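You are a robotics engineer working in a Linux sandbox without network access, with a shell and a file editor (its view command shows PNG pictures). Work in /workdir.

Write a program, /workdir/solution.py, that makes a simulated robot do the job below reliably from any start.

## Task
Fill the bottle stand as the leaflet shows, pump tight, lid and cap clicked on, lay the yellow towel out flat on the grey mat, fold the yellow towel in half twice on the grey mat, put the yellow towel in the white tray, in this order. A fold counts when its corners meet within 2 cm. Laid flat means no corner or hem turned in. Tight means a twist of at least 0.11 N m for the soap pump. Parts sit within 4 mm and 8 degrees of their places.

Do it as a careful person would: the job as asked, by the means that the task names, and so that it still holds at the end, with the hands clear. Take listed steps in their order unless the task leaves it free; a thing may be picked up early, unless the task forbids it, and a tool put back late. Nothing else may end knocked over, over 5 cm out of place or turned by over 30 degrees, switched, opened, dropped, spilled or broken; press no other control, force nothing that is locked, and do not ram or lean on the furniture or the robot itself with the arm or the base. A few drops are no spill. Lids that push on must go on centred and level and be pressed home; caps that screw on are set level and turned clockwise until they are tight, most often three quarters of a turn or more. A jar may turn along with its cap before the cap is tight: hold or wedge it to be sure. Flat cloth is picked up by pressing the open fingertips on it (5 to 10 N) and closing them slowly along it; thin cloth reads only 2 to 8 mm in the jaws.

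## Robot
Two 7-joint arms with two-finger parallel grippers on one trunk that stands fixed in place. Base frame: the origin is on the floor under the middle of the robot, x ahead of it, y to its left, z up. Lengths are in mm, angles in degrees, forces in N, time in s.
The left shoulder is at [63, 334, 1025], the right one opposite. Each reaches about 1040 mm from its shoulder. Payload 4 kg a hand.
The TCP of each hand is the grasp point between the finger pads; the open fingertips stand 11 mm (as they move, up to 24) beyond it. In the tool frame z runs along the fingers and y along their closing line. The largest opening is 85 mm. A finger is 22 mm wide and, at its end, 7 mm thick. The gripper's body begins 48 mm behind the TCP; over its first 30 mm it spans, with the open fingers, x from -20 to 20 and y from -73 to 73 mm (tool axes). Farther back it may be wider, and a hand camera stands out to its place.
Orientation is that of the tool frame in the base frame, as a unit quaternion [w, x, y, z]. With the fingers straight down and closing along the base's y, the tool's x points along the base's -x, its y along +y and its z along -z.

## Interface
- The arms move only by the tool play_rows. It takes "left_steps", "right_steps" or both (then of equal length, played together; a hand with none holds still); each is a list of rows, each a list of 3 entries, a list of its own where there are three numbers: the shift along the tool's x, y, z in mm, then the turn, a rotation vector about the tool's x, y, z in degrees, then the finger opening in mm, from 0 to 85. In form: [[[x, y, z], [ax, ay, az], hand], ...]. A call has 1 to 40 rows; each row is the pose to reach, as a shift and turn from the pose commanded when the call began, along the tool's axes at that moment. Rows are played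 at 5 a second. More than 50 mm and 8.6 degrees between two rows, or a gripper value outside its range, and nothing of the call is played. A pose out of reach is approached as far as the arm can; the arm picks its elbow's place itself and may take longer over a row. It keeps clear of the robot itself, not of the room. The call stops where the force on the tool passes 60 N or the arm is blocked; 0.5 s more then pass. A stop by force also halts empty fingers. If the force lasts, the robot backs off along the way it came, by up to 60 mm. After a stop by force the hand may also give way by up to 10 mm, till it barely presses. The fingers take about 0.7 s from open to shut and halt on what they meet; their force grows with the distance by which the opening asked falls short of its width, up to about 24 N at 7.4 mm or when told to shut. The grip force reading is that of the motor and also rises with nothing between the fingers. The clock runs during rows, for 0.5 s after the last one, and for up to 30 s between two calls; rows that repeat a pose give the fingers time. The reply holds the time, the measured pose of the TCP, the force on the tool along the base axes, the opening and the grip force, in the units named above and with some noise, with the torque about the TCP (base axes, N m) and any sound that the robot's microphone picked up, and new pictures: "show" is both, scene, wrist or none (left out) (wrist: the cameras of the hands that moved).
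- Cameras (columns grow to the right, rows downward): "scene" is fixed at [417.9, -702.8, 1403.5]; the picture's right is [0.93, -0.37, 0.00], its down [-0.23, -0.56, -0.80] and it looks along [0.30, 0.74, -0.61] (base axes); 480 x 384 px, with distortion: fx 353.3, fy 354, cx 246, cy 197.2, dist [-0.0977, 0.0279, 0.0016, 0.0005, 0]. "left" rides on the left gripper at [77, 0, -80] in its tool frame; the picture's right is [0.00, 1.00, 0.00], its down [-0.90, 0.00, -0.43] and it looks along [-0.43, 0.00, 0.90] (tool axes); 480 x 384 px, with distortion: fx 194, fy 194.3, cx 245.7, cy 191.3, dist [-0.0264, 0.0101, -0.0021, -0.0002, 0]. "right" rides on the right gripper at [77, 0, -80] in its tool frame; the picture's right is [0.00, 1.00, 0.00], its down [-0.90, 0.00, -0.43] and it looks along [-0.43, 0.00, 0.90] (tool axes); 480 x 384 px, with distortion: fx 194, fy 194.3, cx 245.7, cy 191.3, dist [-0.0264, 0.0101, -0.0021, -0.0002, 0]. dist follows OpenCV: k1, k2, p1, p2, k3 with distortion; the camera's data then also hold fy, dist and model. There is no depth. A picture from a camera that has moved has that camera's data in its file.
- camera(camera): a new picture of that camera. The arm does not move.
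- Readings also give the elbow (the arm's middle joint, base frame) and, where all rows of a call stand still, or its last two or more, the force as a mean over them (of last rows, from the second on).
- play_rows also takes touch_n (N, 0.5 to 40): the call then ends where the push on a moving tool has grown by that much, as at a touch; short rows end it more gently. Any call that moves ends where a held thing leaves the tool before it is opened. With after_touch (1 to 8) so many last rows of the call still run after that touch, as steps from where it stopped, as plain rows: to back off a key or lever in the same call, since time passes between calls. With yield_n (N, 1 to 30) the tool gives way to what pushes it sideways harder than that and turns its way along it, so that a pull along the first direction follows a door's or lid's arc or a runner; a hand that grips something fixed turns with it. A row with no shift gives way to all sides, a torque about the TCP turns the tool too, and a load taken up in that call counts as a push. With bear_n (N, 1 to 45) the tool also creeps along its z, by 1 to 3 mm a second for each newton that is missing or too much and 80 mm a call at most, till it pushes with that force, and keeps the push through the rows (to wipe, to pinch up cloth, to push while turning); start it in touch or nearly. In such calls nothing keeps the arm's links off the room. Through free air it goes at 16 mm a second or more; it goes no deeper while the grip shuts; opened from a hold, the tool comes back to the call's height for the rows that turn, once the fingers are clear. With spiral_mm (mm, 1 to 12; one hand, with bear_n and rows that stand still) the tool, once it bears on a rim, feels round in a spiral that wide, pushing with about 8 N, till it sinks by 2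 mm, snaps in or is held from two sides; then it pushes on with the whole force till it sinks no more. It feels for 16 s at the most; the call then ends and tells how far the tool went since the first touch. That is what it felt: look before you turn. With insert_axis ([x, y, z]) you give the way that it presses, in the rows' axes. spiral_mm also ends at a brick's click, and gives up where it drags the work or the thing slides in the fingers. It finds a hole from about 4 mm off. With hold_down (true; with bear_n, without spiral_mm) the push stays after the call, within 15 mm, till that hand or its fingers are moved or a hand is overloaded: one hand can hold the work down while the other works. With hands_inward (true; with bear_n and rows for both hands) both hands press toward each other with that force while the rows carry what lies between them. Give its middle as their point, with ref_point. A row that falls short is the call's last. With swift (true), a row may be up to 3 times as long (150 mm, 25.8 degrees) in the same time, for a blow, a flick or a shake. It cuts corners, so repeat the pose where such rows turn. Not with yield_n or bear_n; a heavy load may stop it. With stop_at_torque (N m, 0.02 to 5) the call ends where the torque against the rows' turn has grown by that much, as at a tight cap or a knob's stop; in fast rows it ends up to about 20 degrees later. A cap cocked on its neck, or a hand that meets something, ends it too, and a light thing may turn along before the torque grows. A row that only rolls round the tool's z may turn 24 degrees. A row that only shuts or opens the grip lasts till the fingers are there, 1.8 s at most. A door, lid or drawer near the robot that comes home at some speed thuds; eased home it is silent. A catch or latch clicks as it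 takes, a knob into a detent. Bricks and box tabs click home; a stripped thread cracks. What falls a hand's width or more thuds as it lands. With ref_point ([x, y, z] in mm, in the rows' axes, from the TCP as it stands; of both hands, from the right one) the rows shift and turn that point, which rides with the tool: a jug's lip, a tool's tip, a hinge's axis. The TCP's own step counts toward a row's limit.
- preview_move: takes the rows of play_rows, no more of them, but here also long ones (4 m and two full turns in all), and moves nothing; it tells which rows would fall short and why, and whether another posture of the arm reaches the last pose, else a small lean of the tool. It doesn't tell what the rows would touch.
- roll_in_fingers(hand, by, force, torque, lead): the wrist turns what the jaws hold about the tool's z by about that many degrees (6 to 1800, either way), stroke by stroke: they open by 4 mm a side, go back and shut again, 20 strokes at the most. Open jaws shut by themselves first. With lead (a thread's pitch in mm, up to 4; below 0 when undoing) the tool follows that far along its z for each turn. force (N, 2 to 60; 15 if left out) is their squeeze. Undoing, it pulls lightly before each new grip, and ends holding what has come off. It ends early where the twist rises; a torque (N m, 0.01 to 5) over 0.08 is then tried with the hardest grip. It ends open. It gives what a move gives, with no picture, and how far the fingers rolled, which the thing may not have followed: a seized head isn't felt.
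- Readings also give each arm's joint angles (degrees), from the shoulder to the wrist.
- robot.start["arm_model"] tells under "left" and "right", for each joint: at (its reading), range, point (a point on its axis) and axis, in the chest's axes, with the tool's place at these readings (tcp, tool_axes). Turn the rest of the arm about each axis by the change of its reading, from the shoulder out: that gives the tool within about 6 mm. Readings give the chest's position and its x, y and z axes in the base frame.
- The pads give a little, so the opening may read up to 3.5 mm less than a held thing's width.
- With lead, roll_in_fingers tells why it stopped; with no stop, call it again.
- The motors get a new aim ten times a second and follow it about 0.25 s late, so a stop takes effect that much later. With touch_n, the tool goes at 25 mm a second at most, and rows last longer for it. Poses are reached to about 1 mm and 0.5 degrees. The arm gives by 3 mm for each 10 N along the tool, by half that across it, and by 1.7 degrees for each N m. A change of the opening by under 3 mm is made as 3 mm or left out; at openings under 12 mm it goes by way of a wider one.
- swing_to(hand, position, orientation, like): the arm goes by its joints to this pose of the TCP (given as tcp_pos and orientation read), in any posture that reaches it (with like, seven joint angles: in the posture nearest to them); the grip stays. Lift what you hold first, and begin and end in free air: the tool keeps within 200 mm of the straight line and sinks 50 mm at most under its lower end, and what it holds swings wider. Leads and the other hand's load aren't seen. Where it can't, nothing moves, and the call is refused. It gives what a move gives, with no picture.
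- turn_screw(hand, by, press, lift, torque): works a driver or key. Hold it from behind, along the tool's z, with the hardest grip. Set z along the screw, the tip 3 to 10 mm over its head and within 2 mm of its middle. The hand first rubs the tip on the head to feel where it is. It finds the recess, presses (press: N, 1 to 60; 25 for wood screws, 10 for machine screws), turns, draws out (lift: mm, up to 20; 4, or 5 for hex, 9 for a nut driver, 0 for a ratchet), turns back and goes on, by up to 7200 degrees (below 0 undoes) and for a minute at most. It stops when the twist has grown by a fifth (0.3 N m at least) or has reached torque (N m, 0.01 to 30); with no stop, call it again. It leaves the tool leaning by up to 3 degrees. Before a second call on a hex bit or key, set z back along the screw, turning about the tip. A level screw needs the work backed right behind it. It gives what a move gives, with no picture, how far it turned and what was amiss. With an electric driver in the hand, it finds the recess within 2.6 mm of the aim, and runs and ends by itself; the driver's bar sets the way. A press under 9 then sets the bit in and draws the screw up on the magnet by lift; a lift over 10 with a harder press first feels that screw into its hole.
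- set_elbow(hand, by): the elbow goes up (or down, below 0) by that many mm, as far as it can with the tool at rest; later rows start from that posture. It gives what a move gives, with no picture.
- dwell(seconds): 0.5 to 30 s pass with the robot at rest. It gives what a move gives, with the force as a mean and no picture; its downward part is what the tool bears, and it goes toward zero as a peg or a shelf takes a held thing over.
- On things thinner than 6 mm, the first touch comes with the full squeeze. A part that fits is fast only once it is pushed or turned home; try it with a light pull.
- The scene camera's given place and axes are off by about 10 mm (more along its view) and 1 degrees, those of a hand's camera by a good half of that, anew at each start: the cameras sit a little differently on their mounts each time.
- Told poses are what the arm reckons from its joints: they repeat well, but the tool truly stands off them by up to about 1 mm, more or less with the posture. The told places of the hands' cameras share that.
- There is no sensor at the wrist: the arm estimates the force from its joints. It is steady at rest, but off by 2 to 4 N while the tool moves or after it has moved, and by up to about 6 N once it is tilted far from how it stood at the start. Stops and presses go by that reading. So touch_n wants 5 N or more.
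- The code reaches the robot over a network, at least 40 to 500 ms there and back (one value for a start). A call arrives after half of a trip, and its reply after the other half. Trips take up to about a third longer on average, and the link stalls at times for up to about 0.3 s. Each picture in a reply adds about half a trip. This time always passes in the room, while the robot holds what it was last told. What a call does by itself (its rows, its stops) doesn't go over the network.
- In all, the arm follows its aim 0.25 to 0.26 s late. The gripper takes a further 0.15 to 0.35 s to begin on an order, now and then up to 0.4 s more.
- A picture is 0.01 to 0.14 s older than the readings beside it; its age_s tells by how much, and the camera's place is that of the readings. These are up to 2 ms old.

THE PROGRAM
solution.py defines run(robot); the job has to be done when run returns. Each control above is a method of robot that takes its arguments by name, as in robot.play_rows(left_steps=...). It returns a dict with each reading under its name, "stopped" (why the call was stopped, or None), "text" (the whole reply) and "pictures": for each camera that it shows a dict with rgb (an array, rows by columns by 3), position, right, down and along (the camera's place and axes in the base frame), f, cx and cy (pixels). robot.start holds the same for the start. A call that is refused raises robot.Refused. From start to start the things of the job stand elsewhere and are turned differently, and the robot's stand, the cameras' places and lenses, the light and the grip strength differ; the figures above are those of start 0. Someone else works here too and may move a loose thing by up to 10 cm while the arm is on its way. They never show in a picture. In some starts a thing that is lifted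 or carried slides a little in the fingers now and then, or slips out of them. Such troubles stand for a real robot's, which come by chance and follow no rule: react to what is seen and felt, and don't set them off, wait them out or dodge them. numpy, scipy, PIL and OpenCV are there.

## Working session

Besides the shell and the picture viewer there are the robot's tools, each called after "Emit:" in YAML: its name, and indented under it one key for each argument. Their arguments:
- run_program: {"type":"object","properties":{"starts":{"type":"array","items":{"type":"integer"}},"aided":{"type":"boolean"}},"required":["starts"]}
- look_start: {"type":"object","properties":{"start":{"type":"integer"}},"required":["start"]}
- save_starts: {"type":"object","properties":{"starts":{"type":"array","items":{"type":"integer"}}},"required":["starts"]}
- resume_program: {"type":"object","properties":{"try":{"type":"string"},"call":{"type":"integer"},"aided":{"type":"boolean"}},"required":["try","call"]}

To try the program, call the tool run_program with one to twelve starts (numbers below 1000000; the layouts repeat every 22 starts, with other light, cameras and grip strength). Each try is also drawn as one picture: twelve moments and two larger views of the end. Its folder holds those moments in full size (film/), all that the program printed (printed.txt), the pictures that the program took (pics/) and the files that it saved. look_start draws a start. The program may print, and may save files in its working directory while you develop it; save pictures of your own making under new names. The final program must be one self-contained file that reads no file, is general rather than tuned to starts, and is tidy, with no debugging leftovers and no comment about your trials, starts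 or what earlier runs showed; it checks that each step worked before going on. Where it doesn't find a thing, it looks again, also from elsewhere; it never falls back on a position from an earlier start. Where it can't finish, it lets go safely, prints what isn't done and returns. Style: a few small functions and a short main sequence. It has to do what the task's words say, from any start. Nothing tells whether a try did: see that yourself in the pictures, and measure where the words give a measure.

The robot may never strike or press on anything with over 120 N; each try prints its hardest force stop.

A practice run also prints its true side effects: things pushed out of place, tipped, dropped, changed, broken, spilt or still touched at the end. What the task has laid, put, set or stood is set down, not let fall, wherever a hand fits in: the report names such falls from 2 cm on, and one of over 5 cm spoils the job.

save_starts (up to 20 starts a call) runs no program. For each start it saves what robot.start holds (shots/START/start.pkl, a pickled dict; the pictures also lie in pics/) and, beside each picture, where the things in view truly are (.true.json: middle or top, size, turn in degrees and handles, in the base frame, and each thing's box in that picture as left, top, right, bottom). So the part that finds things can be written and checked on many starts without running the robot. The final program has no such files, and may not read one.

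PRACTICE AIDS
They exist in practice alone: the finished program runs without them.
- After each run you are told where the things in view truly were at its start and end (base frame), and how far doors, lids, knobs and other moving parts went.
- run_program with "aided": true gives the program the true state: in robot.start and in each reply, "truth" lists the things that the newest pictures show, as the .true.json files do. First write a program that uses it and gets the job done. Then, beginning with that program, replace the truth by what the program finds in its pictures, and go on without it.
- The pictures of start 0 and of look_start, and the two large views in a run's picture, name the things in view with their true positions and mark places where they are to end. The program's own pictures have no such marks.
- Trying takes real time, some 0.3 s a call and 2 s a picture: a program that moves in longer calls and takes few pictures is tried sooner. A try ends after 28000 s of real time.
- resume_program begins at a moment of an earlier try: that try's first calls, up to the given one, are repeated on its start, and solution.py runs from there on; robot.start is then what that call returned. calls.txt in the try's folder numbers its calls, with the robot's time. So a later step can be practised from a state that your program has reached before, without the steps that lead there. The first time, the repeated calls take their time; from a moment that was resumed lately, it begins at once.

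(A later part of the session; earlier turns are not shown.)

View /workdir/viz/a.png

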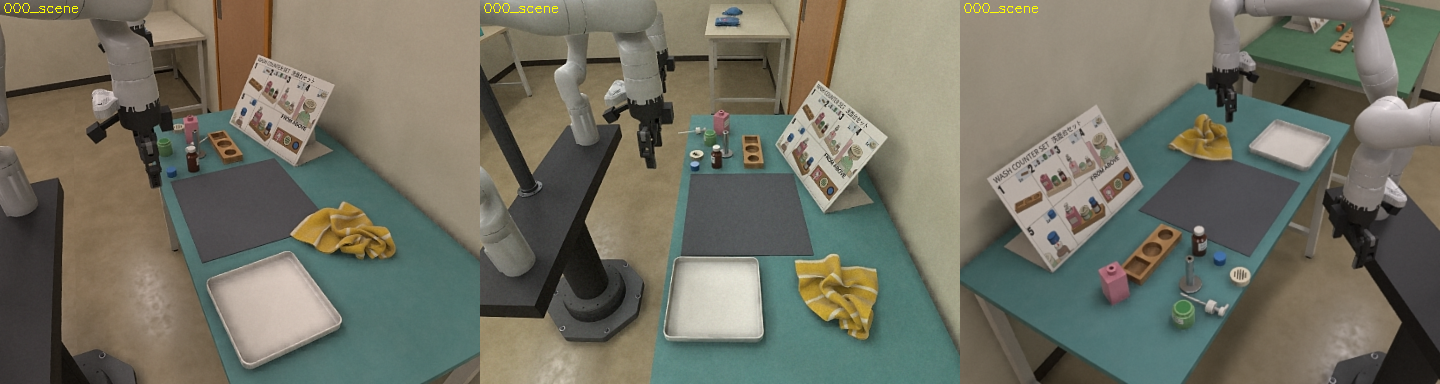

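```bash
cd /workdir; cat tools/build.sh; wc -l dev/*.py; cat dev/m_towel.py
```

```text
cd /workdir; x=$1; cat dev/m_geometry.py dev/m_motion.py dev/m_view.py dev/m_things.py dev/m_stand.py $(ls dev/m_towel.py dev/m_main.py 2>/dev/null) dev/devlog.py dev/xt.py dev/$x.py > solution.py; python3 -m py_compile solution.py && wc -l solution.py
    31 dev/base0.py
    47 dev/devlog.py
    30 dev/lib.py
   164 dev/m_geometry.py
   225 dev/m_motion.py
   490 dev/m_stand.py
   118 dev/m_things.py
   547 dev/m_towel.py
   189 dev/m_view.py
   273 dev/old2_motion.py
   190 dev/old2_view.py
   177 dev/old_motion.py
   363 dev/old_towel.py
    23 dev/x1.py
     9 dev/x10.py
    15 dev/x11.py
    17 dev/x12.py
    16 dev/x13.py
    17 dev/x14.py
    17 dev/x15.py
    16 dev/x16.py
    22 dev/x17.py
    34 dev/x2.py
    62 dev/x3.py
    63 dev/x4.py
    78 dev/x5.py
    80 dev/x6.py
    34 dev/x7.py
    30 dev/x8.py
    40 dev/x9.py
    77 dev/xc.py
   116 dev/xt.py
  3610 total


# ---------------------------------------------------------------- the towel

HEM_EDGE, PLAIN_EDGE, SIDE = 292.0, 312.0, 302.0
PIXEL, MAP_REACH = 2.0, 640
YELLOW = colour((255, 300), (0.7, 9), (30, 999))
Corner = namedtuple("Corner", "p inward hem score")
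Edge = namedtuple("Edge", "ends inward score")
Pinch = namedtuple("Pinch", "point axes opening sweep")
K = dict(drag_inset=36, twist=0, stretch=1, lag=0, d1=34, k1=2, skew1=0, side1=16, apex1=90, end1=16, open1=24, mode1='retreat', shear=8,
         w2=44, slant2=0, force2=8, k2=8, along2=72, drag2=25, back2=0, end2=26, open2=30, mode2='retreat', always=0, keep=1,
         px=42, py=42, phi=45, open3=70, force3=12, drag3=25, least3=9, back=0, sweep3=0, spine=0, lean3=0, slant3=35, clear=0, ahead=0, push=45, wide=0, inset=22, spread3=6, peel=0)


def reddish(rgb):
    return rgb[..., 0] > 135


def crossing(p, way, other, other_way):
    """Where two lines meet."""
    return p + way * np.linalg.lstsq(np.c_[way, -other_way], other - p, rcond=None)[0][0]


class Cloth:
    """The towel's outline as the views show it on a map, and the corners and edges on it."""

    def __init__(self, views, plane, tray):
        self.plane, grid = plane, plane.grid(MAP_REACH, PIXEL)
        yellow, bright = (np.fmin.reduce([view.votes(grid, test) for view in views]) for test in (YELLOW, reddish))
        self.yellow, unseen = ndimage.binary_opening(yellow > 0), np.isnan(yellow)
        hems = (bright > 0) & (ndimage.distance_transform_edt(~self.yellow) < 8.5) & (abs(tray.local(grid)[..., :2]).max(-1) > 128)
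        cloth = cv2.morphologyEx((self.yellow | hems).astype(np.uint8), cv2.MORPH_CLOSE, cv2.getStructuringElement(cv2.MORPH_ELLIPSE, (11, 11)))
        ring = max(cv2.findContours(cloth, cv2.RETR_EXTERNAL, cv2.CHAIN_APPROX_NONE)[0], key=cv2.contourArea, default=None)
        self.area = 0.0 if ring is None else cv2.contourArea(ring) * PIXEL ** 2
        self.whole, self.corners = False, []
        if self.area > 3000:
            columns, rows = ring[:, 0].T
            self.whole = ndimage.binary_dilation(unseen, iterations=2)[rows, columns].mean() < 0.02
            points = grid[np.r_[rows, rows[0]], np.r_[columns, columns[0]]]
            run = np.r_[0, np.cumsum(norm(np.diff(points, axis=0)))]
            self.ring = np.stack([np.interp(np.arange(0, run[-1], PIXEL), run, c) for c in points.T], -1)
            self.middle = grid[cv2.drawContours(np.zeros_like(cloth), [ring], 0, 1, -1) > 0].mean(0)
            self.corners = sorted(self.find_corners(), key=lambda corner: -corner.score)

    def cells(self, points):
        return tuple(np.clip((self.plane.local(points)[..., :2] + MAP_REACH) / PIXEL, 0, len(self.yellow) - 1).round().astype(int).T)

    def find_corners(self):
        """Bends of the outline; the towel's own corners are square and sharp, with the white hem along one arm."""
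        ring = self.ring
        back, ahead = (unit(np.roll(ring, shift, 0) - ring) for shift in (15, -15))
        bend = np.where(np.cross(ahead, back)[:, 2] > 0, (back * ahead).sum(1), -1)
        for k in np.nonzero((bend > -0.7) & (bend == ndimage.maximum_filter1d(bend, 25, mode="wrap")))[0]:
            arms = [ring[(k + side * np.arange(4, 26)) % len(ring)] for side in (1, -1)]
            ways = [unit(arm[11:].mean(0) - arm[:11].mean(0)) for arm in arms]
            p = crossing(arms[0].mean(0), ways[0], arms[1].mean(0), ways[1])
            white = [1 - min(self.yellow[self.cells(arm[6:] + depth * side * cross(UP, way))].mean() for depth in (5, 9, 12))
                     for arm, way, side in zip(arms, ways, (1, -1))]
            score = 1 - abs(angle_between(*ways) - 90) / 45 - norm(p - ring[k]) / 30 - 0.5 * (1 - abs(white[0] - white[1]))
            yield Corner(p if norm(p - ring[k]) < 12 else ring[k], unit(back[k] + ahead[k]), ways[np.argmax(white)], score)

    def edges(self):
        """Straight stretches of the outline; the towel's own edges run along its stripes or square to them."""
        ring, smooth = self.ring, ndimage.gaussian_filter(self.yellow.astype(np.float32), 1.5)
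        slope = (ndimage.sobel(smooth, 0) + 1j * ndimage.sobel(smooth, 1)) * np.exp(1j * np.radians(heading(self.plane.R[:, 0])))
        bends = [norm(ring[:, :2] - p).argmin() for p in cv2.approxPolyDP(ring[:, None, :2].astype(np.float32), 5, True)[:, 0]]
        edges = []
        for first, last in product(bends, repeat=2):
            piece = np.roll(ring, -first, 0)[:(last - first) % len(ring) + 1]
            inward = cross(UP, level(piece[-1] - piece[0]))
            if 175 < norm(piece[-1] - piece[0]) < 340 and abs((piece - piece[0]) @ inward).max() < 17:
                stripes = slope[self.cells(piece[8:-8] + np.arange(9, 26, 2)[:, None, None] * inward)] * np.exp(-1j * np.radians(heading(inward)))
                square = (abs(stripes) ** 2 * np.cos(4 * np.angle(stripes))).sum() / ((abs(stripes) ** 2).sum() + 10)
                corners = [next((corner for corner in self.corners if norm(corner.p - p) < 18), Corner(p, 0, 0, 0)) for p in piece[[0, -1]]]
                ends = np.array([corner.p for corner in corners])
                edges.append(Edge(ends, inward, min(1, norm(ends[1] - ends[0]) / SIDE) + 0.6 * (square - 1) + 0.3 * sum(max(0, c.score) for c in corners)))
        return [edge for edge in edges if edge.score > 0.35 and not any(other.score > edge.score and other.inward @ edge.inward > 0.9 for other in edges)]

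    def length(self, first, second):
        """The length that the towel's edge has between two of its corners."""
        way = unit(second.p - first.p)
        return HEM_EDGE if abs(first.hem @ way) + abs(second.hem @ way) > 1 else PLAIN_EDGE

    def bounds(self, quad):
        """The four corners of the outline, whose sides should run about as those of the given ones do."""
        quad, lines = quad + self.middle - quad.mean(0), []
        for k in range(4):
            side = frame((quad[k - 1] + quad[k]) / 2, heading(quad[k] - quad[k - 1]))
            along, across, _ = side.local(self.ring).T
            near = (abs(along) < 0.4 * norm(quad[k] - quad[k - 1])) & (abs(across) < 50)
            slope, offset = np.polyfit(along[near], across[near], 1) if near.sum() > 10 else (0, 0)
            lines.append((side.at(0, offset), side.R @ (1, slope, 0)))
        return np.array([crossing(*lines[k], *lines[(k + 1) % 4]) for k in range(4)])

    def sides(self):
        """The four corners in turn and what each side lacks of its length, if the towel shows four and nearly all its area."""
        corners = sorted(self.corners[:4], key=lambda corner: heading(corner.p - self.middle))
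        if len(corners) < 4 or min(corner.score for corner in corners) < 0.2 or self.area < 0.95 * HEM_EDGE * PLAIN_EDGE:
            return None, None
        short = [self.length(corners[k - 1], corners[k]) - norm(corners[k].p - corners[k - 1].p) for k in range(4)]
        log('FLAT', np.array(short), norm(corners[0].p - corners[2].p) - norm(corners[1].p - corners[3].p), self.area / HEM_EDGE / PLAIN_EDGE)
        return np.array([corner.p for corner in corners]), np.array(short)


def tips_at(point, R, opening=0):
    """The place of the TCP that has the fingertips astride a point, their lowest edge at its height."""
    return point - tip_length(opening) * R[:, 2] + 9 * np.clip(8 * R[2, 0], -1, 1) * R[:, 0] + abs(R[2, 1]) * opening / 2 * UP


def pinch_at(hand, point, azimuth, opening=44, sweep=0 * UP, slant=0):
    """A pinch with the camera toward the azimuth that leans that way as little as the arm's reach allows."""
    for tilt in sorted(range(-40, 57, 4), key=abs):
        R = lean(heading(sweep), slant) @ aim(azimuth, tilt)
        if min(hand.ease(tips_at(point + rise * UP, R), R, 38) for rise in (0, 30)) > 0.2:
            break
    return Pinch(point, R, opening, sweep)


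def pinch_across(hand, point, inward, side, opening=44, slant=0):
    """A pinch in which one finger pins the cloth at the point while the other, lower by the slant, sweeps its edge up against it."""
    return pinch_at(hand, point - opening / 2 * inward, heading(inward) + side, opening, opening / 2 * inward, slant)


def held_way(hand, steps, tilt=0):
    """Poses of the tool that take pinched cloth through points, each with the camera's azimuth there."""
    way = []
    for point, azimuth in steps:
        R = hand.within_reach(point + 30 * UP, aim(azimuth, tilt))
        way.append((tips_at(point, R), R))
    return way


def arc(start, end, apex):
    """Points on the way of an edge that is folded over."""
    return [start + (end - start) * share + rise * apex * UP
            for share, rise in ((0.1, 0.5), (0.35, 1), (0.6, 1), (0.88, 0.5), (1, 0))]


def halved(quad):
    """The corners that bound a cloth once its first two are laid on the other two; those come first."""
    a, b, c, d = quad
    return np.array([d, c, (b + c) / 2, (a + d) / 2])


def descent(end, way, length, drag, back=0):
    """Points on the way of hanging cloth that is laid down backward, drawn taut and set down a little forward again."""
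    return [end + (length * ahead + drag * rest - back * past) * way + (length * rise + 7) * UP for ahead, rest, past, rise in (
        (1, 1, 0, 1.07), (0.7, 0.8, 0, 0.87), (0.4, 0.55, 0.2, 0.66), (0.16, 0.35, 0.5, 0.38), (0.03, 0.25, 1.5, 0.14), (0, 0, 0.3, 0.03), (0, 0, 0, 0))]


def hung_way(hand, pinch, down, twist):
    """Poses of the tool that lift pinched cloth clear, turn it and lay it down along a descent."""
    start, azimuth = pinch.point + pinch.sweep, heading(pinch.axes[:, 0])
    steps = [(start + (down[0] - start) * (share, share, share ** 0.6), share) for share in (0.15, 0.4, 0.7, 1)] + [(p, 1) for p in down]
    return held_way(hand, [(p, azimuth + share * twist) for p, share in steps])


def trailing_way(hand, pinch, end, way, length, twist, slant, height, drag):
    """Poses of the tool that lift cloth by a fold and lay it down trailing that way from the end, the fingers leaning along it."""
    start, azimuth = pinch.point + pinch.sweep, heading(pinch.axes[:, 0])
    down = descent(end + 22 * way + (height - 7) * UP, way, length - 22, drag)
    over = at_height(down[0] + 45 * way, end[2] + length + 5 + K['clear'])
    lifted = at_height(start, over[2]) + K['ahead'] * turn(-twist * UP) @ way
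    steps = [(start + 0.3 * (lifted - start), 0), *((lifted + (over - lifted) * share, share) for share in (0, 0.33, 0.67, 1, 1)), *((p, 1) for p in down)]
    poses = held_way(hand, [(p, azimuth + share * twist) for p, share in steps], np.degrees(np.arcsin(pinch.axes[2, 0])) * (norm(end - start) < 200))
    leans = [lean(heading(way), slant * share) for share in (0, 0, 0, 0, 0, 0, 0, 0.2, 0.5, 0.8, 1, 1, 1)]
    return [(tips_at(p, leant @ R), leant @ R) for (p, _), (_, R), leant in zip(steps, poses, leans)]


class Laundry:
    """The towel and its tray. A plan is {hand: (pinch, way)}."""

    def __init__(self, rig, mat, things):
        self.rig, self.mat, self.top = rig, mat, mat.p[2]
        self.side = np.sign(mat.local(things[0].p)[1])
        self.spot = frame(mat.p + 18 * level(rig.other(rig.nearest(mat.p)).shoulder - mat.p), heading(mat.R[:, 0]))
        self.where = mat.at(150, -260 * self.side)
        self.tray = Thing("white tray", [(block((-115, 115), (-115, 115), (21, 25)), WHITE)], sides=4)
        self.walls = Body([Solid(block((111, 115), (-115, 115), (0, 25)) @ turn(a * UP)) for a in range(0, 360, 90)])
        self.obstacles = [*things, self.walls, leaflet(mat.at(200, 205 * self.side), mat.R)]
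        for hand in rig.hands:
            outward = np.sign(hand.shoulder[1]) * max(35, np.sign(hand.shoulder[1]) * hand.bearing(mat.p) + 25)
            hand.rest = hand.shoulder + 400 * toward(outward) + 10 * UP, aim(outward, 10)
        self.find_tray()

    def stow(self, *hands):
        for hand in hands:
            if norm(hand.p - hand.rest[0]) > 20:
                self.rig.fly(hand, *hand.rest, 85, self.top + 190)

    def views(self, target, above=330):
        hand = self.rig.nearest(target)
        self.stow(self.rig.other(hand))
        return [look(hand, target, hand.bearing(target) + side, 70, above, self.top + HEADROOM) for side in (-30, 30)]

    def see(self, height=3, above=330):
        """The towel, from where it was last, else from other places."""
        places = [self.mat.at(0, 0), self.mat.at(100, -330 * self.side), self.mat.at(-100, -350 * self.side), self.mat.at(200, 0)]
        for place in places + places:
            self.cloth = Cloth(self.views(self.where, above), frame(self.mat.p + height * UP, heading(self.mat.R[:, 0])), self.tray)
            self.where, above = at_height(self.cloth.middle, self.top) if self.cloth.area > 3000 else place, 360
            if self.cloth.whole:
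                self.note(self.cloth)
                return self.cloth
        raise Trouble("the towel is not to be seen")

    def close_corner(self, hand, corner, height=3):
        """A corner of the outline as a close view shows it."""
        view = look(hand, corner, hand.bearing(corner), 15, 210, self.top + 105)
        cloth = Cloth([view], frame(self.mat.p + height * UP, heading(self.mat.R[:, 0])), self.tray)
        if cloth.area < 3000 or norm(cloth.ring - corner).min() > 30:
            raise Trouble("the towel has moved")
        nearest = min((found.p for found in cloth.corners if norm(found.p - corner) < 20), key=lambda p: norm(p - corner), default=corner)
        self.mark(corner, nearest)
        return nearest

    # Handling

    def rate(self, plan, apart=True):
        """How well the arms can follow a plan: 1 is with ease, under 0 not at all."""
        poses = {hand: [(tips_at(at_height(pinch.point, self.top + 3), pinch.axes, pinch.opening), pinch.axes), *way] for hand, (pinch, way) in plan.items()}
        scores = [4 * hand.ease(p, R, 25) for hand in plan for p, R in poses[hand]]
        if min(scores) > 0:
            for hand, (pinch, _) in plan.items():
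                points = np.concatenate([hand_points(p, R, 10 if k else pinch.opening) for k, (p, R) in enumerate(poses[hand])])
< truncated lines 262-360 >
...   self.carry({hand: way[:3] for hand, (_, way) in plan.items()})
        first, second = plan
        apart, slack = level(first.p - second.p), np.clip(PLAIN_EDGE - 30 - norm(first.p - second.p), 0, 50) * K['stretch']
        stop = self.rig.play(self.rig.tracks({first: [(first.p + slack / 2 * apart, None, 0)] + [(None, None, 0)] * 4,
                                              second: [(second.p - slack / 2 * apart, None, 0)] + [(None, None, 0)] * 4}, 3.0, 7.0), touch_n=5)
        log('STRETCH', slack, bool(stop), [(hand.p - way[2][0]).round().tolist() for hand, (_, way) in plan.items()], [hand.read("ft_force").tolist() for hand in plan])
        self.carry({hand: [(p + ((hand.p - way[2][0]) @ apart) * apart, R) for p, R in way[3:]] for hand, (_, way) in plan.items()})

    def flatten(self, liked=()):
        """Lays the towel out on the mat till all of it is seen to lie flat there; gives its corners."""
        spurned, area, stuck = [], 0, bool(len(liked))
        for attempt in range(24):
            cloth = self.see()
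            quad, short = cloth.sides()
            if quad is not None:
                skew = norm(quad[0] - quad[2]) - norm(quad[1] - quad[3])
                if short.max() < 15 + attempt / 2 and abs(skew) < 45 and abs(self.mat.local(quad)[:, :2]).max() < 193 + attempt:
                    return quad
                liked = quad[[short.argmax() - 1, short.argmax()]] if short.max() > 15 and area > 0.94 * cloth.area else ()
            if area and cloth.area < area + 3000:
                spurned, stuck = spurned[-4:] + ends, stuck or cloth.area < 70000
            elif area:
                spurned = []

            def rank(choice):
                return sum(worth * (norm(p - q) < 45) for p in choice[1] for worth, places in ((0.3, spurned), (-0.5, liked)) for q in places) - choice[0]

            for worth, places, make in sorted(self.choices(cloth, stuck and cloth.area < 70000), key=rank):
                plan = make()
                if plan and self.rate(plan) > 0.03:
                    break
            else:
                raise Trouble("no corner of the towel is within reach")
            log('PLAN', 'lay' if len(plan) > 1 else 'drag', worth, self.rate(plan), [p[:2].round().tolist() for p in places],
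                [(h.name, round(heading(pinch.axes[:, 0])), bool(pinch.sweep.any()), way[-1][0].round().tolist()) for h, (pinch, way) in plan.items()])
            area, liked, ends = 0, (), [at_height(way[-1][0], self.top) for _, way in plan.values()]
            try:
                if self.pinch(plan).min() < 2:
                    raise Trouble("the fingers missed the towel")
                self.where = self.spot.p
                self.lay(plan) if len(plan) > 1 else self.carry({hand: way for hand, (_, way) in plan.items()})
                area = cloth.area
            except Trouble as trouble:
                log('TROUBLE', trouble)
                spurned = spurned[-8:] + [*places, *places]
            self.release(plan, 44)
        raise Trouble("the towel does not lie flat")

    # Folding

    def fold_plans(self, hand, start, end, depth, spring, apex, tilt=0, opening=44):
        """Ways for a hand to pinch across the edge at the start and to lay that edge down at the end."""
        way = level(end - start)
        for side in 90, -90:
            pinch = pinch_across(hand, start + depth * way, way, side, opening, tilt)
            yield pinch, held_way(hand, [(p, heading(way) + side) for p in arc(start + depth * way, end - spring * way, apex)],
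                                  K['keep'] * np.degrees(np.arcsin(pinch.axes[2, 0])))

    def first_fold(self, quad, shear=0 * UP):
        """The best plan that lays the first two corners on the other two, and its worth."""
        a, b, c, d = quad
        inset, way = K['side1'] * level(b - a), level(c + d - a - b)
        plans = [dict(zip(self.rig.hands, pair)) for pair in product(*(
            list(self.fold_plans(hand, start + side * inset, end + side * inset + shear + K['end1'] * UP, K['d1'],
                                 K['d1'] - K['k1'] + K['skew1'] * side * np.sign(shear @ inset), K['apex1']))
            for hand, start, end, side in zip(self.rig.hands, (a, b), (d, c), (1, -1))))]
        return max(((self.rate(plan) * (1.2 + 0.2 * way @ self.spot.R[:, 0]), plan) for plan in plans), key=itemgetter(0))

    def second_fold(self, half):
        """The best plan that lifts the halved towel by its middle and lays it down with its first corner uppermost: worth, plan, corners to be."""
        a, b, c, d = half
        way, across, length = level(a - b), level(c + d - a - b), norm(a - b) / 2
        point, plans = (a + b) / 2 + K['k2'] * way + K['along2'] * across, []
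        for twist in 0, -45, 45, -90, 90:
            ahead, aside = turn(twist * UP) @ way, turn(twist * UP) @ across
            quarter = at_height(self.spot.p, self.top) + np.array([(1, -1), (1, 1), (-1, 1), (-1, -1)]) @ [length / 2 * ahead, norm(c + d - a - b) / 4 * aside]
            for hand, side in product(self.rig.hands, (90, -90)):
                pinch = pinch_at(hand, point, heading(way) + side, K['w2'])
                plan = {hand: (pinch, trailing_way(hand, pinch, quarter[3] + K['along2'] * aside, ahead, length, twist, K['slant2'], K['end2'], K['drag2']))}
                plans.append((self.rate(plan) - abs(twist) / 600, plan, quarter))
        return max(plans, key=itemgetter(0))

    def fold(self, plan, least, opening, mode, away, height=3, force=8):
        log('PLAN fold', self.rate(plan), heading(away), [(h.name, round(heading(p.axes[:, 0])), round(angle_between(p.axes[:, 2], -UP)), round(angle_between(w[-1][1][:, 2], -UP))) for h, (p, w) in plan.items()])
        if self.rate(plan) < -0.1:
            raise Trouble("the towel does not lie within reach")
        try:
            if self.pinch(plan, force, height).min() < least:
                raise Trouble("the fingers missed a layer of the towel")
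            self.carry({hand: way for hand, (_, way) in plan.items()})
        finally:
            self.release(plan, opening, away, mode)

    def fold_once(self, quad):
        """Folds the flat towel with both hands; gives the corners that should now bound it, the next to be moved first."""
        quad = max((np.roll(quad[::step], k, 0) for k, step in product(range(4), (1, -1))), key=lambda turned: self.first_fold(turned)[0])
        for k in 3, 2, 0, 1:
            quad[k] = self.close_corner(self.rig.hands[k in (1, 2)], quad[k])
        half = max((halved(quad), halved(quad)[[1, 0, 3, 2]]), key=lambda turned: self.second_fold(turned)[0])
        self.fold(self.first_fold(quad, K['shear'] * level(half[1] - half[0]))[1], 2, K['open1'], K['mode1'], level(quad[3] - quad[0]))
        self.where = half.mean(0)
        return half

    def fold_twice(self, half):
        """Folds the halved towel with one hand; gives the corners that should now bound it, the towel's own first."""
        hand, = self.second_fold(half)[1]
        self.stow(self.rig.other(hand))
        half = np.array([self.close_corner(hand, p, 8) for p in half[1::-1]][::-1] + [*half[2:]])
        _, plan, quarter = self.second_fold(half)
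        self.fold(plan, 5.9, K['open2'], K['mode2'], level(quarter[3] - quarter[0]), 9, K['force2'])
        self.where = quarter.mean(0)
        return quarter

    def unfold(self, quarter):
        """Takes the upper layers by their free edge and lays the towel out halved; gives where its own corners should be."""
        inward, plans = level(quarter[3] - quarter[0]), []
        for hand, side, azimuth in product(self.rig.hands, (90, -90), range(0, 360, 90)):
            way, pinch = self.spot.R @ toward(azimuth), pinch_across(hand, quarter[:2].mean(0) + 42 * inward, inward, side, 50, K['peel'])
            twist = wrap(heading(way) - heading(inward))
            plan, own = {hand: (pinch, hung_way(hand, pinch, descent(self.spot.p - 115 * way, way, 265, 20), twist))}, turn(twist * UP) @ level(quarter[0] - quarter[1])
            plans.append((self.rate(plan) - 0.1 * own @ self.spot.R[:, 0] - abs(twist) / 3000, plan, [self.spot.p + 75 * own + end * way for end in (-145, 145)]))
        worth, plan, corners = max(plans, key=itemgetter(0))
        log('PLAN unfold', worth, self.rate(plan), [h.name for h in plan], [c[:2].round().tolist() for c in corners])
        try:
            if self.pinch(plan, 6, 16).min() < 2:
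                raise Trouble("the fingers missed the towel")
            self.carry({hand: way for hand, (_, way) in plan.items()})
        finally:
            self.release(plan, 44)
        self.where = self.spot.p
        return corners

    def lifts(self, quarter, tray):
        """Plans that take the folded towel near its own corners and lay it in the tray."""
        to_spine, to_crease = level(quarter[3] - quarter[0]), level(quarter[1] - quarter[0])
        if K['spine']:
            for hand, side, azimuth in product(self.rig.hands, (90, -90), range(0, 360, 90)):
                pinch = pinch_across(hand, quarter[2:].mean(0) - K['px'] * to_spine, -to_spine, side, K['open3'], K['lean3'])
                twist, length = wrap(heading(tray.R[:, 0]) + azimuth - heading(to_spine)), norm(quarter[3] - quarter[0])
                way = -turn(twist * UP) @ to_spine
                yield abs(twist), {hand: (pinch, trailing_way(hand, pinch, at_height(tray.p, self.top) - (length / 2 + 8) * way, way, length, twist, K['slant3'], 20, K['drag3']))}
            return
        point, closing = quarter[0] + K['px'] * to_spine + K['py'] * to_crease, np.array([to_spine, to_crease]).T @ toward(K['phi'])[:2]
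        pinches = [(hand, pinch_at(hand, point, heading(closing) + side, K['open3'], K['sweep3'] * (K['open3'] / 2 - 7) * closing))
                   for hand, side in product(self.rig.hands, (90, -90))]
        for (hand, pinch), azimuth in product(pinches, range(0, 360, 90)):
            point = pinch.point + pinch.sweep
            inward, length, twist = level(quarter[2] - point), norm(quarter[2] - point), wrap(heading(tray.R[:, 0]) + azimuth - heading(to_spine))
            end = at_height(tray.p, self.top + 10) + turn(twist * UP) @ (point - quarter.mean(0))
            down = descent(end, turn(twist * UP) @ inward, length, K['drag3'], K['back'])
            lifted, top = point + 0.6 * length * inward + (length + 60) * UP, at_height(down[0], self.top + length + 60)
            steps = [(point + 15 * inward + 60 * UP, 0), (lifted, 0), *((lifted + (top - lifted) * s, s) for s in (0.25, 0.5, 0.75, 1, 1, 1)), *((p, 1) for p in down)]
            yield abs(twist), {hand: (pinch, held_way(hand, [(p, heading(pinch.axes[:, 0]) + share * twist) for p, share in steps]))}

    def best_lift(self, quarter, tray):
        return max(((self.rate(plan) - twist / 500, plan) for twist, plan in self.lifts(quarter, tray)), key=itemgetter(0))

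    def find_tray(self):
        for target in (self.mat.at(-80, -350 * self.side), self.mat.at(80, -420 * self.side), self.mat.at(-80, -520 * self.side)):
            views = self.views(target)
            if find(self.tray, views, frame(target, 0).grid(400, 6.0), [(R, self.top - MAT_THICKNESS) for R, _ in self.tray.rests(0)], [],
                    [10, 10, 0.01, 0.01, 0.01, 5], (10, 4, 2)) > 0.3:
                self.walls.p, self.walls.R = self.tray.p, self.tray.R
                return self.tray
        raise Trouble("the white tray is not to be seen")

    def put_away(self, quarter, tray):
        """Lays the folded towel in the tray; gives the corners that should now bound it."""
        hand, = self.best_lift(quarter, tray)[1]
        self.stow(self.rig.other(hand))
        if not K['spine']:
            quarter = np.array([self.close_corner(hand, quarter[0], 14), *quarter[1:]])
        worth, plan = self.best_lift(quarter, tray)
        (hand, (pinch, way)), = plan.items()
        twist = heading(way[-1][1][:, 0]) - heading(pinch.axes[:, 0])
        log('PLAN tray', worth, self.rate(plan), hand.name, round(heading(pinch.axes[:, 0])), round(angle_between(pinch.axes[:, 2], -UP)), round(wrap(twist)), way[-1][0].round().tolist())
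        if K['spine']:
            K.update(clear=40, ahead=70); plan = self.best_lift(quarter, tray)[1]; K.update(clear=0, ahead=0)
            twist = next(heading(way[6][1][:, 0]) - heading(pinch.axes[:, 0]) for pinch, way in plan.values())
            self.fold(plan, K['least3'], 34, 'retreat', turn(twist * UP) @ level(quarter[3] - quarter[0]), 13, K['force3'])
            self.where = at_height(tray.p, self.top)
            return self.where + (quarter - quarter.mean(0)) @ turn(twist * UP).T
        try:
            if self.pinch(plan, K['force3'], 20).min() < K['least3']:
                raise Trouble("the fingers missed a layer of the towel")
            self.carry({hand: way})
        finally:
            self.phase('carried')
            self.rig.play(self.rig.tracks({hand: [(at_height(hand.p, min(hand.p[2], self.top + 45)), None, None)]}, 28.0, 7.0))
            self.slide_fingers(hand, pinch.opening, -hand.R @ pinch.axes.T @ pinch.sweep, K['spread3'], 5)
            self.withdraw(plan)
        self.where = at_height(tray.p, self.top)
        return self.where + (quarter - quarter.mean(0)) @ turn(twist * UP).T

    def nudge(self, quarter, way, along):
        """Pushes the layers' edges flush, that way, beside the towel's own corners."""
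        edge, opening = frame(quarter[0] + (K['inset'] + K['wide'] / 2) * along, heading(way)), K['wide']
        depth, aside, _ = edge.local(self.cloth.ring).T
        start = at_height(edge.at(depth[abs(aside) < opening / 2 + 14].min() - 18, 0), self.top + 1.5)
        plans = []
        for hand, side in product(self.rig.hands, (0, 180) if opening else (0, 90, 180, -90)):
            pinch = pinch_at(hand, start, heading(way) + side, opening)
            plans.append({hand: (pinch, [(tips_at(start + run * way, hand.within_reach(start + run * way + 30 * UP, pinch.axes), opening),
                                         hand.within_reach(start + run * way + 30 * UP, pinch.axes)) for run in (0, K['push'] + 7)])})
        (hand, (pinch, poses)), = max(plans, key=lambda plan: self.rate(plan) + 0.02 * sum(norm(h.p - start) < 400 for h in plan)).items()
        self.stow(self.rig.other(hand))
        (p, R), (q, S) = poses
        self.rig.fly(hand, p + 45 * UP, R, opening, min(hand.p[2], self.top + 170))
        if self.rig.feel(hand, p) > 4:
            log('NUDGE blocked')
        else:
            self.rig.follow({hand: [(q, S, None)] * 4 + [(q - 12 * way, S, None)]}, step=8)
        log('NUDGE', hand.name, round(heading(R[:, 0]) - heading(way)), round(angle_between(R[:, 2], -UP)), hand.read('ft_force'))
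        self.rig.go(hand, hand.p + 50 * UP)

    def note(self, cloth):
        pass

    def phase(self, tag):
        pass

    def mark(self, far, near):
        pass
```

```bash
cd /workdir; cat dev/xt.py; cat dev/x17.py; cat dev/devlog.py
```

```text
def run(robot):
    robot = Spy(robot); rig = robot.rig = Rig(robot)
    try: job(robot, rig)
    except TimeoutError: log('TIME')
    except Exception: log(traceback.format_exc())

def begin(robot, rig):
    for h in rig.hands: rig.swing(h, *h.rest)
    mat, views = find_mat(rig), []
    for hand in reversed(rig.hands):
        if norm(hand.shoulder - mat.p) < 900:
            views += calibrate(hand, mat); rig.fly(hand, *hand.rest, 85, mat.p[2] + 190)
            log('MAT', mat.p, heading(mat.R[:, 0]), hand.mount.round(2).tolist(), hand.gain.round(2).tolist())
    return mat, Bench(rig, mat, views)

def bottles(robot, rig, B, parts=None):
    B.survey()
    for part in parts or (B.jar, B.gargle, B.soap): B.bring(part)
    try: B.tighten()
    except Trouble as e: log('TROUBLE', e); B.let_go()
    for part in () if parts else (B.lid, B.cap):
        B.click(part); B.inspect(part)

def tc(robot): return np.array(robot.T['yellow towel']['own_corners'])

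def towel_trials(robot, rig, W, choose, until):
    P = {}
    def note(cloth):
        c = tc(robot); log('SEEN', robot.n, robot.T['yellow towel']['lies_open'], f'{cloth.area / 292 / 312:.2f}', c[:, :2].astype(int).tolist(),
                           [(round(float(k.score), 2), int(norm(c[:, :2] - k.p[:2]).min())) for k in cloth.corners[:5]])
    def phase(tag):
        if K.get('phase') == 'fold' and (tag != 'opened' or K.get('second')):
            robot.camera(camera=min(rig.hands, key=lambda h: h.p[2]).name); P[tag] = tc(robot); log('PHASE', tag, robot.n)
    def mark(far, near):
        c = tc(robot); q = c[norm(c - far).argmin()]; m = np.array(robot.T['yellow towel']['centre'])
        s = np.sign(W.mat.local(q) - W.mat.local(m))[:2]
        log('MARK', robot.n, int(far[2] - 744), (((far - q) @ W.mat.R)[:2] * s).round().astype(int).tolist(), (((near - q) @ W.mat.R)[:2] * s).round().astype(int).tolist(), s.astype(int).tolist())
    def check():
        if rig.reply['time_s'] > until: raise TimeoutError
    W.phase = phase; W.mark = mark; W.note = lambda cloth: (note(cloth), K.get('phase') == 'flat' and check())
    rnd = np.random.RandomState(START); trial = move = 0
    spread = lambda c: int(norm(c[:, None, :2] - c[None, :, :2]).max())
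    def local(origin, x, y):
        F = frame(at_height(origin, 744), heading(x)); s = np.sign(F.R[:, 1] @ y)
        return lambda p: (F.local(np.asarray(p)) * (1, s, 1)).round().astype(int)
    stack = lambda c, q: local(c[0], q[0] + q[1] - q[2] - q[3], q[0] - q[1])
    def dump(tag, L, order, states, **more):
        log(tag, json.dumps(dict(n=robot.n, t=rig.reply['time_s'], **more, **{k: L(c[order]).tolist() for k, c in states.items()})))
    liked, folded = (), None
    def corner_views(q, oblique):
        hand = rig.nearest(q[0]); W.stow(rig.other(hand)); n = []
        look(hand, q[0], hand.bearing(q[0]), 10, 170, W.top + 70 + 35 * (not oblique)); n.append(robot.n)
        if oblique:
            with suppress(Trouble): look(hand, q[0], heading(q[2] - q[0]), 165, 125, W.top + 42); n.append(robot.n)
        return n
    while True:
        trial += 1
        pick = choose(rnd, trial); K.update(pick); log('TRIAL', trial, rig.reply['time_s'], pick)
        try:
            K['phase'] = 'flat'
            for again in range(3 if folded is not None else 0):
                with suppress(Trouble): liked = W.unfold(folded)
                cloth = W.see(8)
                if cloth.area > 0.33 * 292 * 312 or not len(liked) == 0: break
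            folded = None
            K['phase'] = 'flat'; quad = W.flatten(liked); liked = (); c0 = tc(robot); K['phase'] = 'fold'; P.clear()
            want = W.fold_once(quad)
            half = W.see(8).bounds(want); c1 = tc(robot)
            L = local(want[:2].mean(0), want[0] + want[1] - want[2] - want[3], want[1] - want[0])
            l0 = L(c0); fix = sorted(np.argsort(l0[:, 0])[2:], key=lambda k: l0[k, 1]); mov = sorted(np.argsort(l0[:, 0])[:2], key=lambda k: l0[k, 1])
            dump('F1', L, fix + mov, dict(before=c0, **P, after=c1), v=pick['v1'], seen=L(half)[:, :2].tolist(), want=L(want)[:, :2].tolist(), ids=[int(k) for k in mov])
            liked = half[:2]
            if norm(c1[mov] - c1[fix]).max() > 45: continue
            for again in range(3):
                P.clear()
                K['second'] = 1
                try: want = W.fold_twice(half); break
                except Trouble as e:
                    log('TROUBLE', e); half = W.see(8).bounds(half); c1 = tc(robot)
            else: continue
            K['second'] = 0; quarter = W.see(14, 280).bounds(want); c2 = tc(robot)
            L = local(want[0], want[0] + want[1] - want[2] - want[3], want[0] - want[1])
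            k = int(L(c1[fix[1]])[0] > L(c1[fix[0]])[0]); order = [mov[1 - k], fix[1 - k], fix[k], mov[k]]
            dump('F2', L, order, dict(before=c1, **P, after=c2), v=pick['v2'], spread=spread(c2), seen=L(quarter)[:, :2].tolist(), want=L(want)[:, :2].tolist(),
                 quad=quarter.round().tolist(), order_=[int(k) for k in order], top=robot.T['yellow towel']['top_z'], pics=[])
            liked, folded, there = (), quarter, False
            def square():
                nonlocal quarter, c2
                name, kn = next_nudge(move); K.update(kn)
                for axis in 'xy':
                    to_spine, to_crease = level(quarter[3] + quarter[2] - quarter[0] - quarter[1]), level(quarter[1] + quarter[2] - quarter[0] - quarter[3])
                    before = stack(c2[order], quarter)(c2[order]); s0 = spread(c2); L0 = stack(c2[order], quarter)
                    if axis == 'y': K['push'] = 32
                    W.nudge(quarter, *((to_spine, to_crease) if axis == 'x' else (to_crease, to_spine)))
                    quarter = W.see(14, 280).bounds(quarter); c2 = tc(robot)
                    dump('F3', L0, order, dict(after=c2), v='n' + axis + name, ok=True, spread=[s0, spread(c2)], before=before.tolist(), off=(L0(c2[order])[0] - before[0])[:2].tolist(), there=there,
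                         top=robot.T['yellow towel']['top_z'], size=norm(quarter - np.roll(quarter, 1, 0)).round().tolist(), quad=quarter.round().tolist(), order_=[int(k) for k in order])
            if spread(c2) < 60: square()
            for _ in range(K['moves']):
                if spread(c2) > 48: break
                check(); name, lift = next_lift(rnd, move); K.update(lift); move += 1; P.clear()
                goal = frame(W.mat.at(-20, -20 * W.side), heading(W.mat.R[:, 0])) if there else W.tray
                L0 = stack(c2[order], quarter); before = L0(c2[order]); ok = True
                try: want = W.put_away(quarter, goal); there = not there
                except Trouble as e: log('TROUBLE', e); want = quarter; ok = False
                folded = quarter = W.see(14, 280).bounds(want); s0, c2 = spread(c2), tc(robot)
                dump('F3', stack(c2[order], quarter), order, dict(after=c2, **{k: c for k, c in P.items() if k != 'pinched'}), v=name, ok=ok, spread=[s0, spread(c2)], before=before.tolist(),
                     pinched=L0(P['pinched'][order]).tolist() if 'pinched' in P else None, off=goal.local(np.array(robot.T['yellow towel']['centre']))[:2].round().tolist(), there=there,
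                     top=robot.T['yellow towel']['top_z'], size=norm(quarter - np.roll(quarter, 1, 0)).round().tolist(), quad=quarter.round().tolist(), order_=[int(k) for k in order],
                     pics=[])
                if norm(quarter - np.roll(quarter, 1, 0)).max() > 200: break
                if spread(c2) < 60: square()
            if K.get('once'): return
        except Trouble as e:
            log('TROUBLE', e)
            if 'flat' in str(e) or 'seen' in str(e) or 'corner' in str(e): break

V2 = dict(T=dict(w2=44, slant2=35, k2=8, end2=18, open2=26, mode2='retreat', drag2=25),
          U=dict(w2=44, slant2=46, k2=6, end2=16, open2=24, mode2='retreat', drag2=25),
          S=dict(w2=36, slant2=42, k2=6, end2=16, open2=24, mode2='retreat', drag2=45))
LIFTS = dict(C=dict(spine=0, px=50, py=50, phi=45, open3=85, back=0, force3=12, spread3=8, least3=14.5),
             S=dict(spine=1, px=40, open3=50, lean3=0, slant3=35, force3=8, least3=6.5),
             R=dict(spine=1, px=52, open3=62, lean3=8, slant3=42, force3=8, least3=6.5))
NUDGES = dict(A=dict(wide=0, inset=22, push=45), B=dict(wide=50, inset=16, push=45))
TOWELS = (3, 10, 13, 18, 21, 5, 8, 16, 25, 32, 35, 54)
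def choose(r, trial):
    k = TOWELS.index(START) + trial; b = 'TUS'[k % 3]
    return {**V2[b], 'v1': 'A', 'v2': b, 'moves': 2, 'once': 1}
def next_lift(r, move):
    name = 'SRCS'[(TOWELS.index(START) + move) % 4]
    return name, LIFTS[name]
def next_nudge(move):
    name = 'AB'[(TOWELS.index(START) // 2 + move) % 2]
    return name, NUDGES[name]

def job(robot, rig):
    mat, B = begin(robot, rig)
    towel_trials(robot, rig, Laundry(rig, mat, [B.stand]), choose, 400)


# ---- development aids
import os, time, pickle, json, re, traceback
START = int(re.search(r'start(\d+)', os.getcwd()).group(1)) if re.search(r'start(\d+)', os.getcwd()) else -1
_LOG = open('log.txt', 'a') if START >= 0 else None
np.set_printoptions(precision=1, suppress=True, linewidth=200)
def log(*a):
    print(*[round(float(x), 2) if isinstance(x, (float, np.floating)) else x for x in a], file=_LOG, flush=True)
class Spy:
    def __init__(s, robot):
        s._r = robot; s.start = robot.start; s.Refused = robot.Refused; s.n = 0; s.t0 = time.time(); s.last = robot.start; s.truth = robot.start.get('truth'); s.T = {}; s.rig = None
        s.note(s.truth)
    def note(s, truth):
        for t in truth or []: s.T.setdefault(t['name'], {}).update(t)
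    def __getattr__(s, name):
        def call(**kw):
            try:
                r = getattr(s._r, name)(**kw)
            except s.Refused as e:
                log('REFUSED', name, e); raise
            s.n += 1
            if 'time_s' in r: s.last = r
            if r.get('truth') is not None: s.truth = r['truth']; s.note(s.truth)
            hs = [h for h in ('left', 'right') if h + '_steps' in kw or kw.get('hand') == h]
            o = {k: (v if not isinstance(v, list) else np.round(v, 2).tolist()) for k, v in kw.items() if not k.endswith('_steps')}
            msg = f"#{s.n} t={r.get('time_s')} rt={time.time()-s.t0:.0f} {name} {o}"
            if 'time_s' in r:
                for h in hs:
                    msg += f" | {h[0]} n={len(kw.get(h+'_steps',[]))} p={r[h+'_tcp_pos']} w={r[h+'_width']} gf={r[h+'_grip_force']} F={r[h+'_ft_force']} Tz={r[h+'_torque'][2]} q={np.round(r[h+'_joint angles']).astype(int).tolist()}"
            extra = [l for l in r['text'].split('\n') if not re.match(r'(left_|right_|chest|time_s|taken|left joints allow|right joints allow)', l)]
            log(msg, *(['>>', *extra] if extra else []))
            for cam, pic in r['pictures'].items():
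                os.makedirs('v', exist_ok=True)
                h = getattr(s.rig, cam, None)
                pickle.dump({'cam': cam, 'pic': pic, 'state': {k: v for k, v in s.last.items() if k not in ('pictures', 'arm_model', 'truth')}, 'truth': r.get('truth'),
                             'mount': h and h.mount, 'gain': h and h.gain}, open(f'v/{s.n:03d}_{cam}.pkl', 'wb'))
            return r
        return call
    def thing(s, name, key='centre'):
        return next((t for t in s.truth if t['name'] == name and key in t), None)
def report(robot, bench, tag, things=None):
    for t in things or bench.things:
        k = robot.T.get(t.name)
        if k is None or t.p is None: log('TRUTH', tag, t.name, 'missing', t.p, k); continue
        q = t.local(t.points()); c = t.place((q.min(0) + q.max(0)) / 2)
        log('TRUTH', tag, t.name, 'err', c - k['centre'], 'yaw', wrap(heading(t.R[:, 0]) - k['yaw'] - 90), 'true', k['centre'], k['yaw'], k['tilt'])
```

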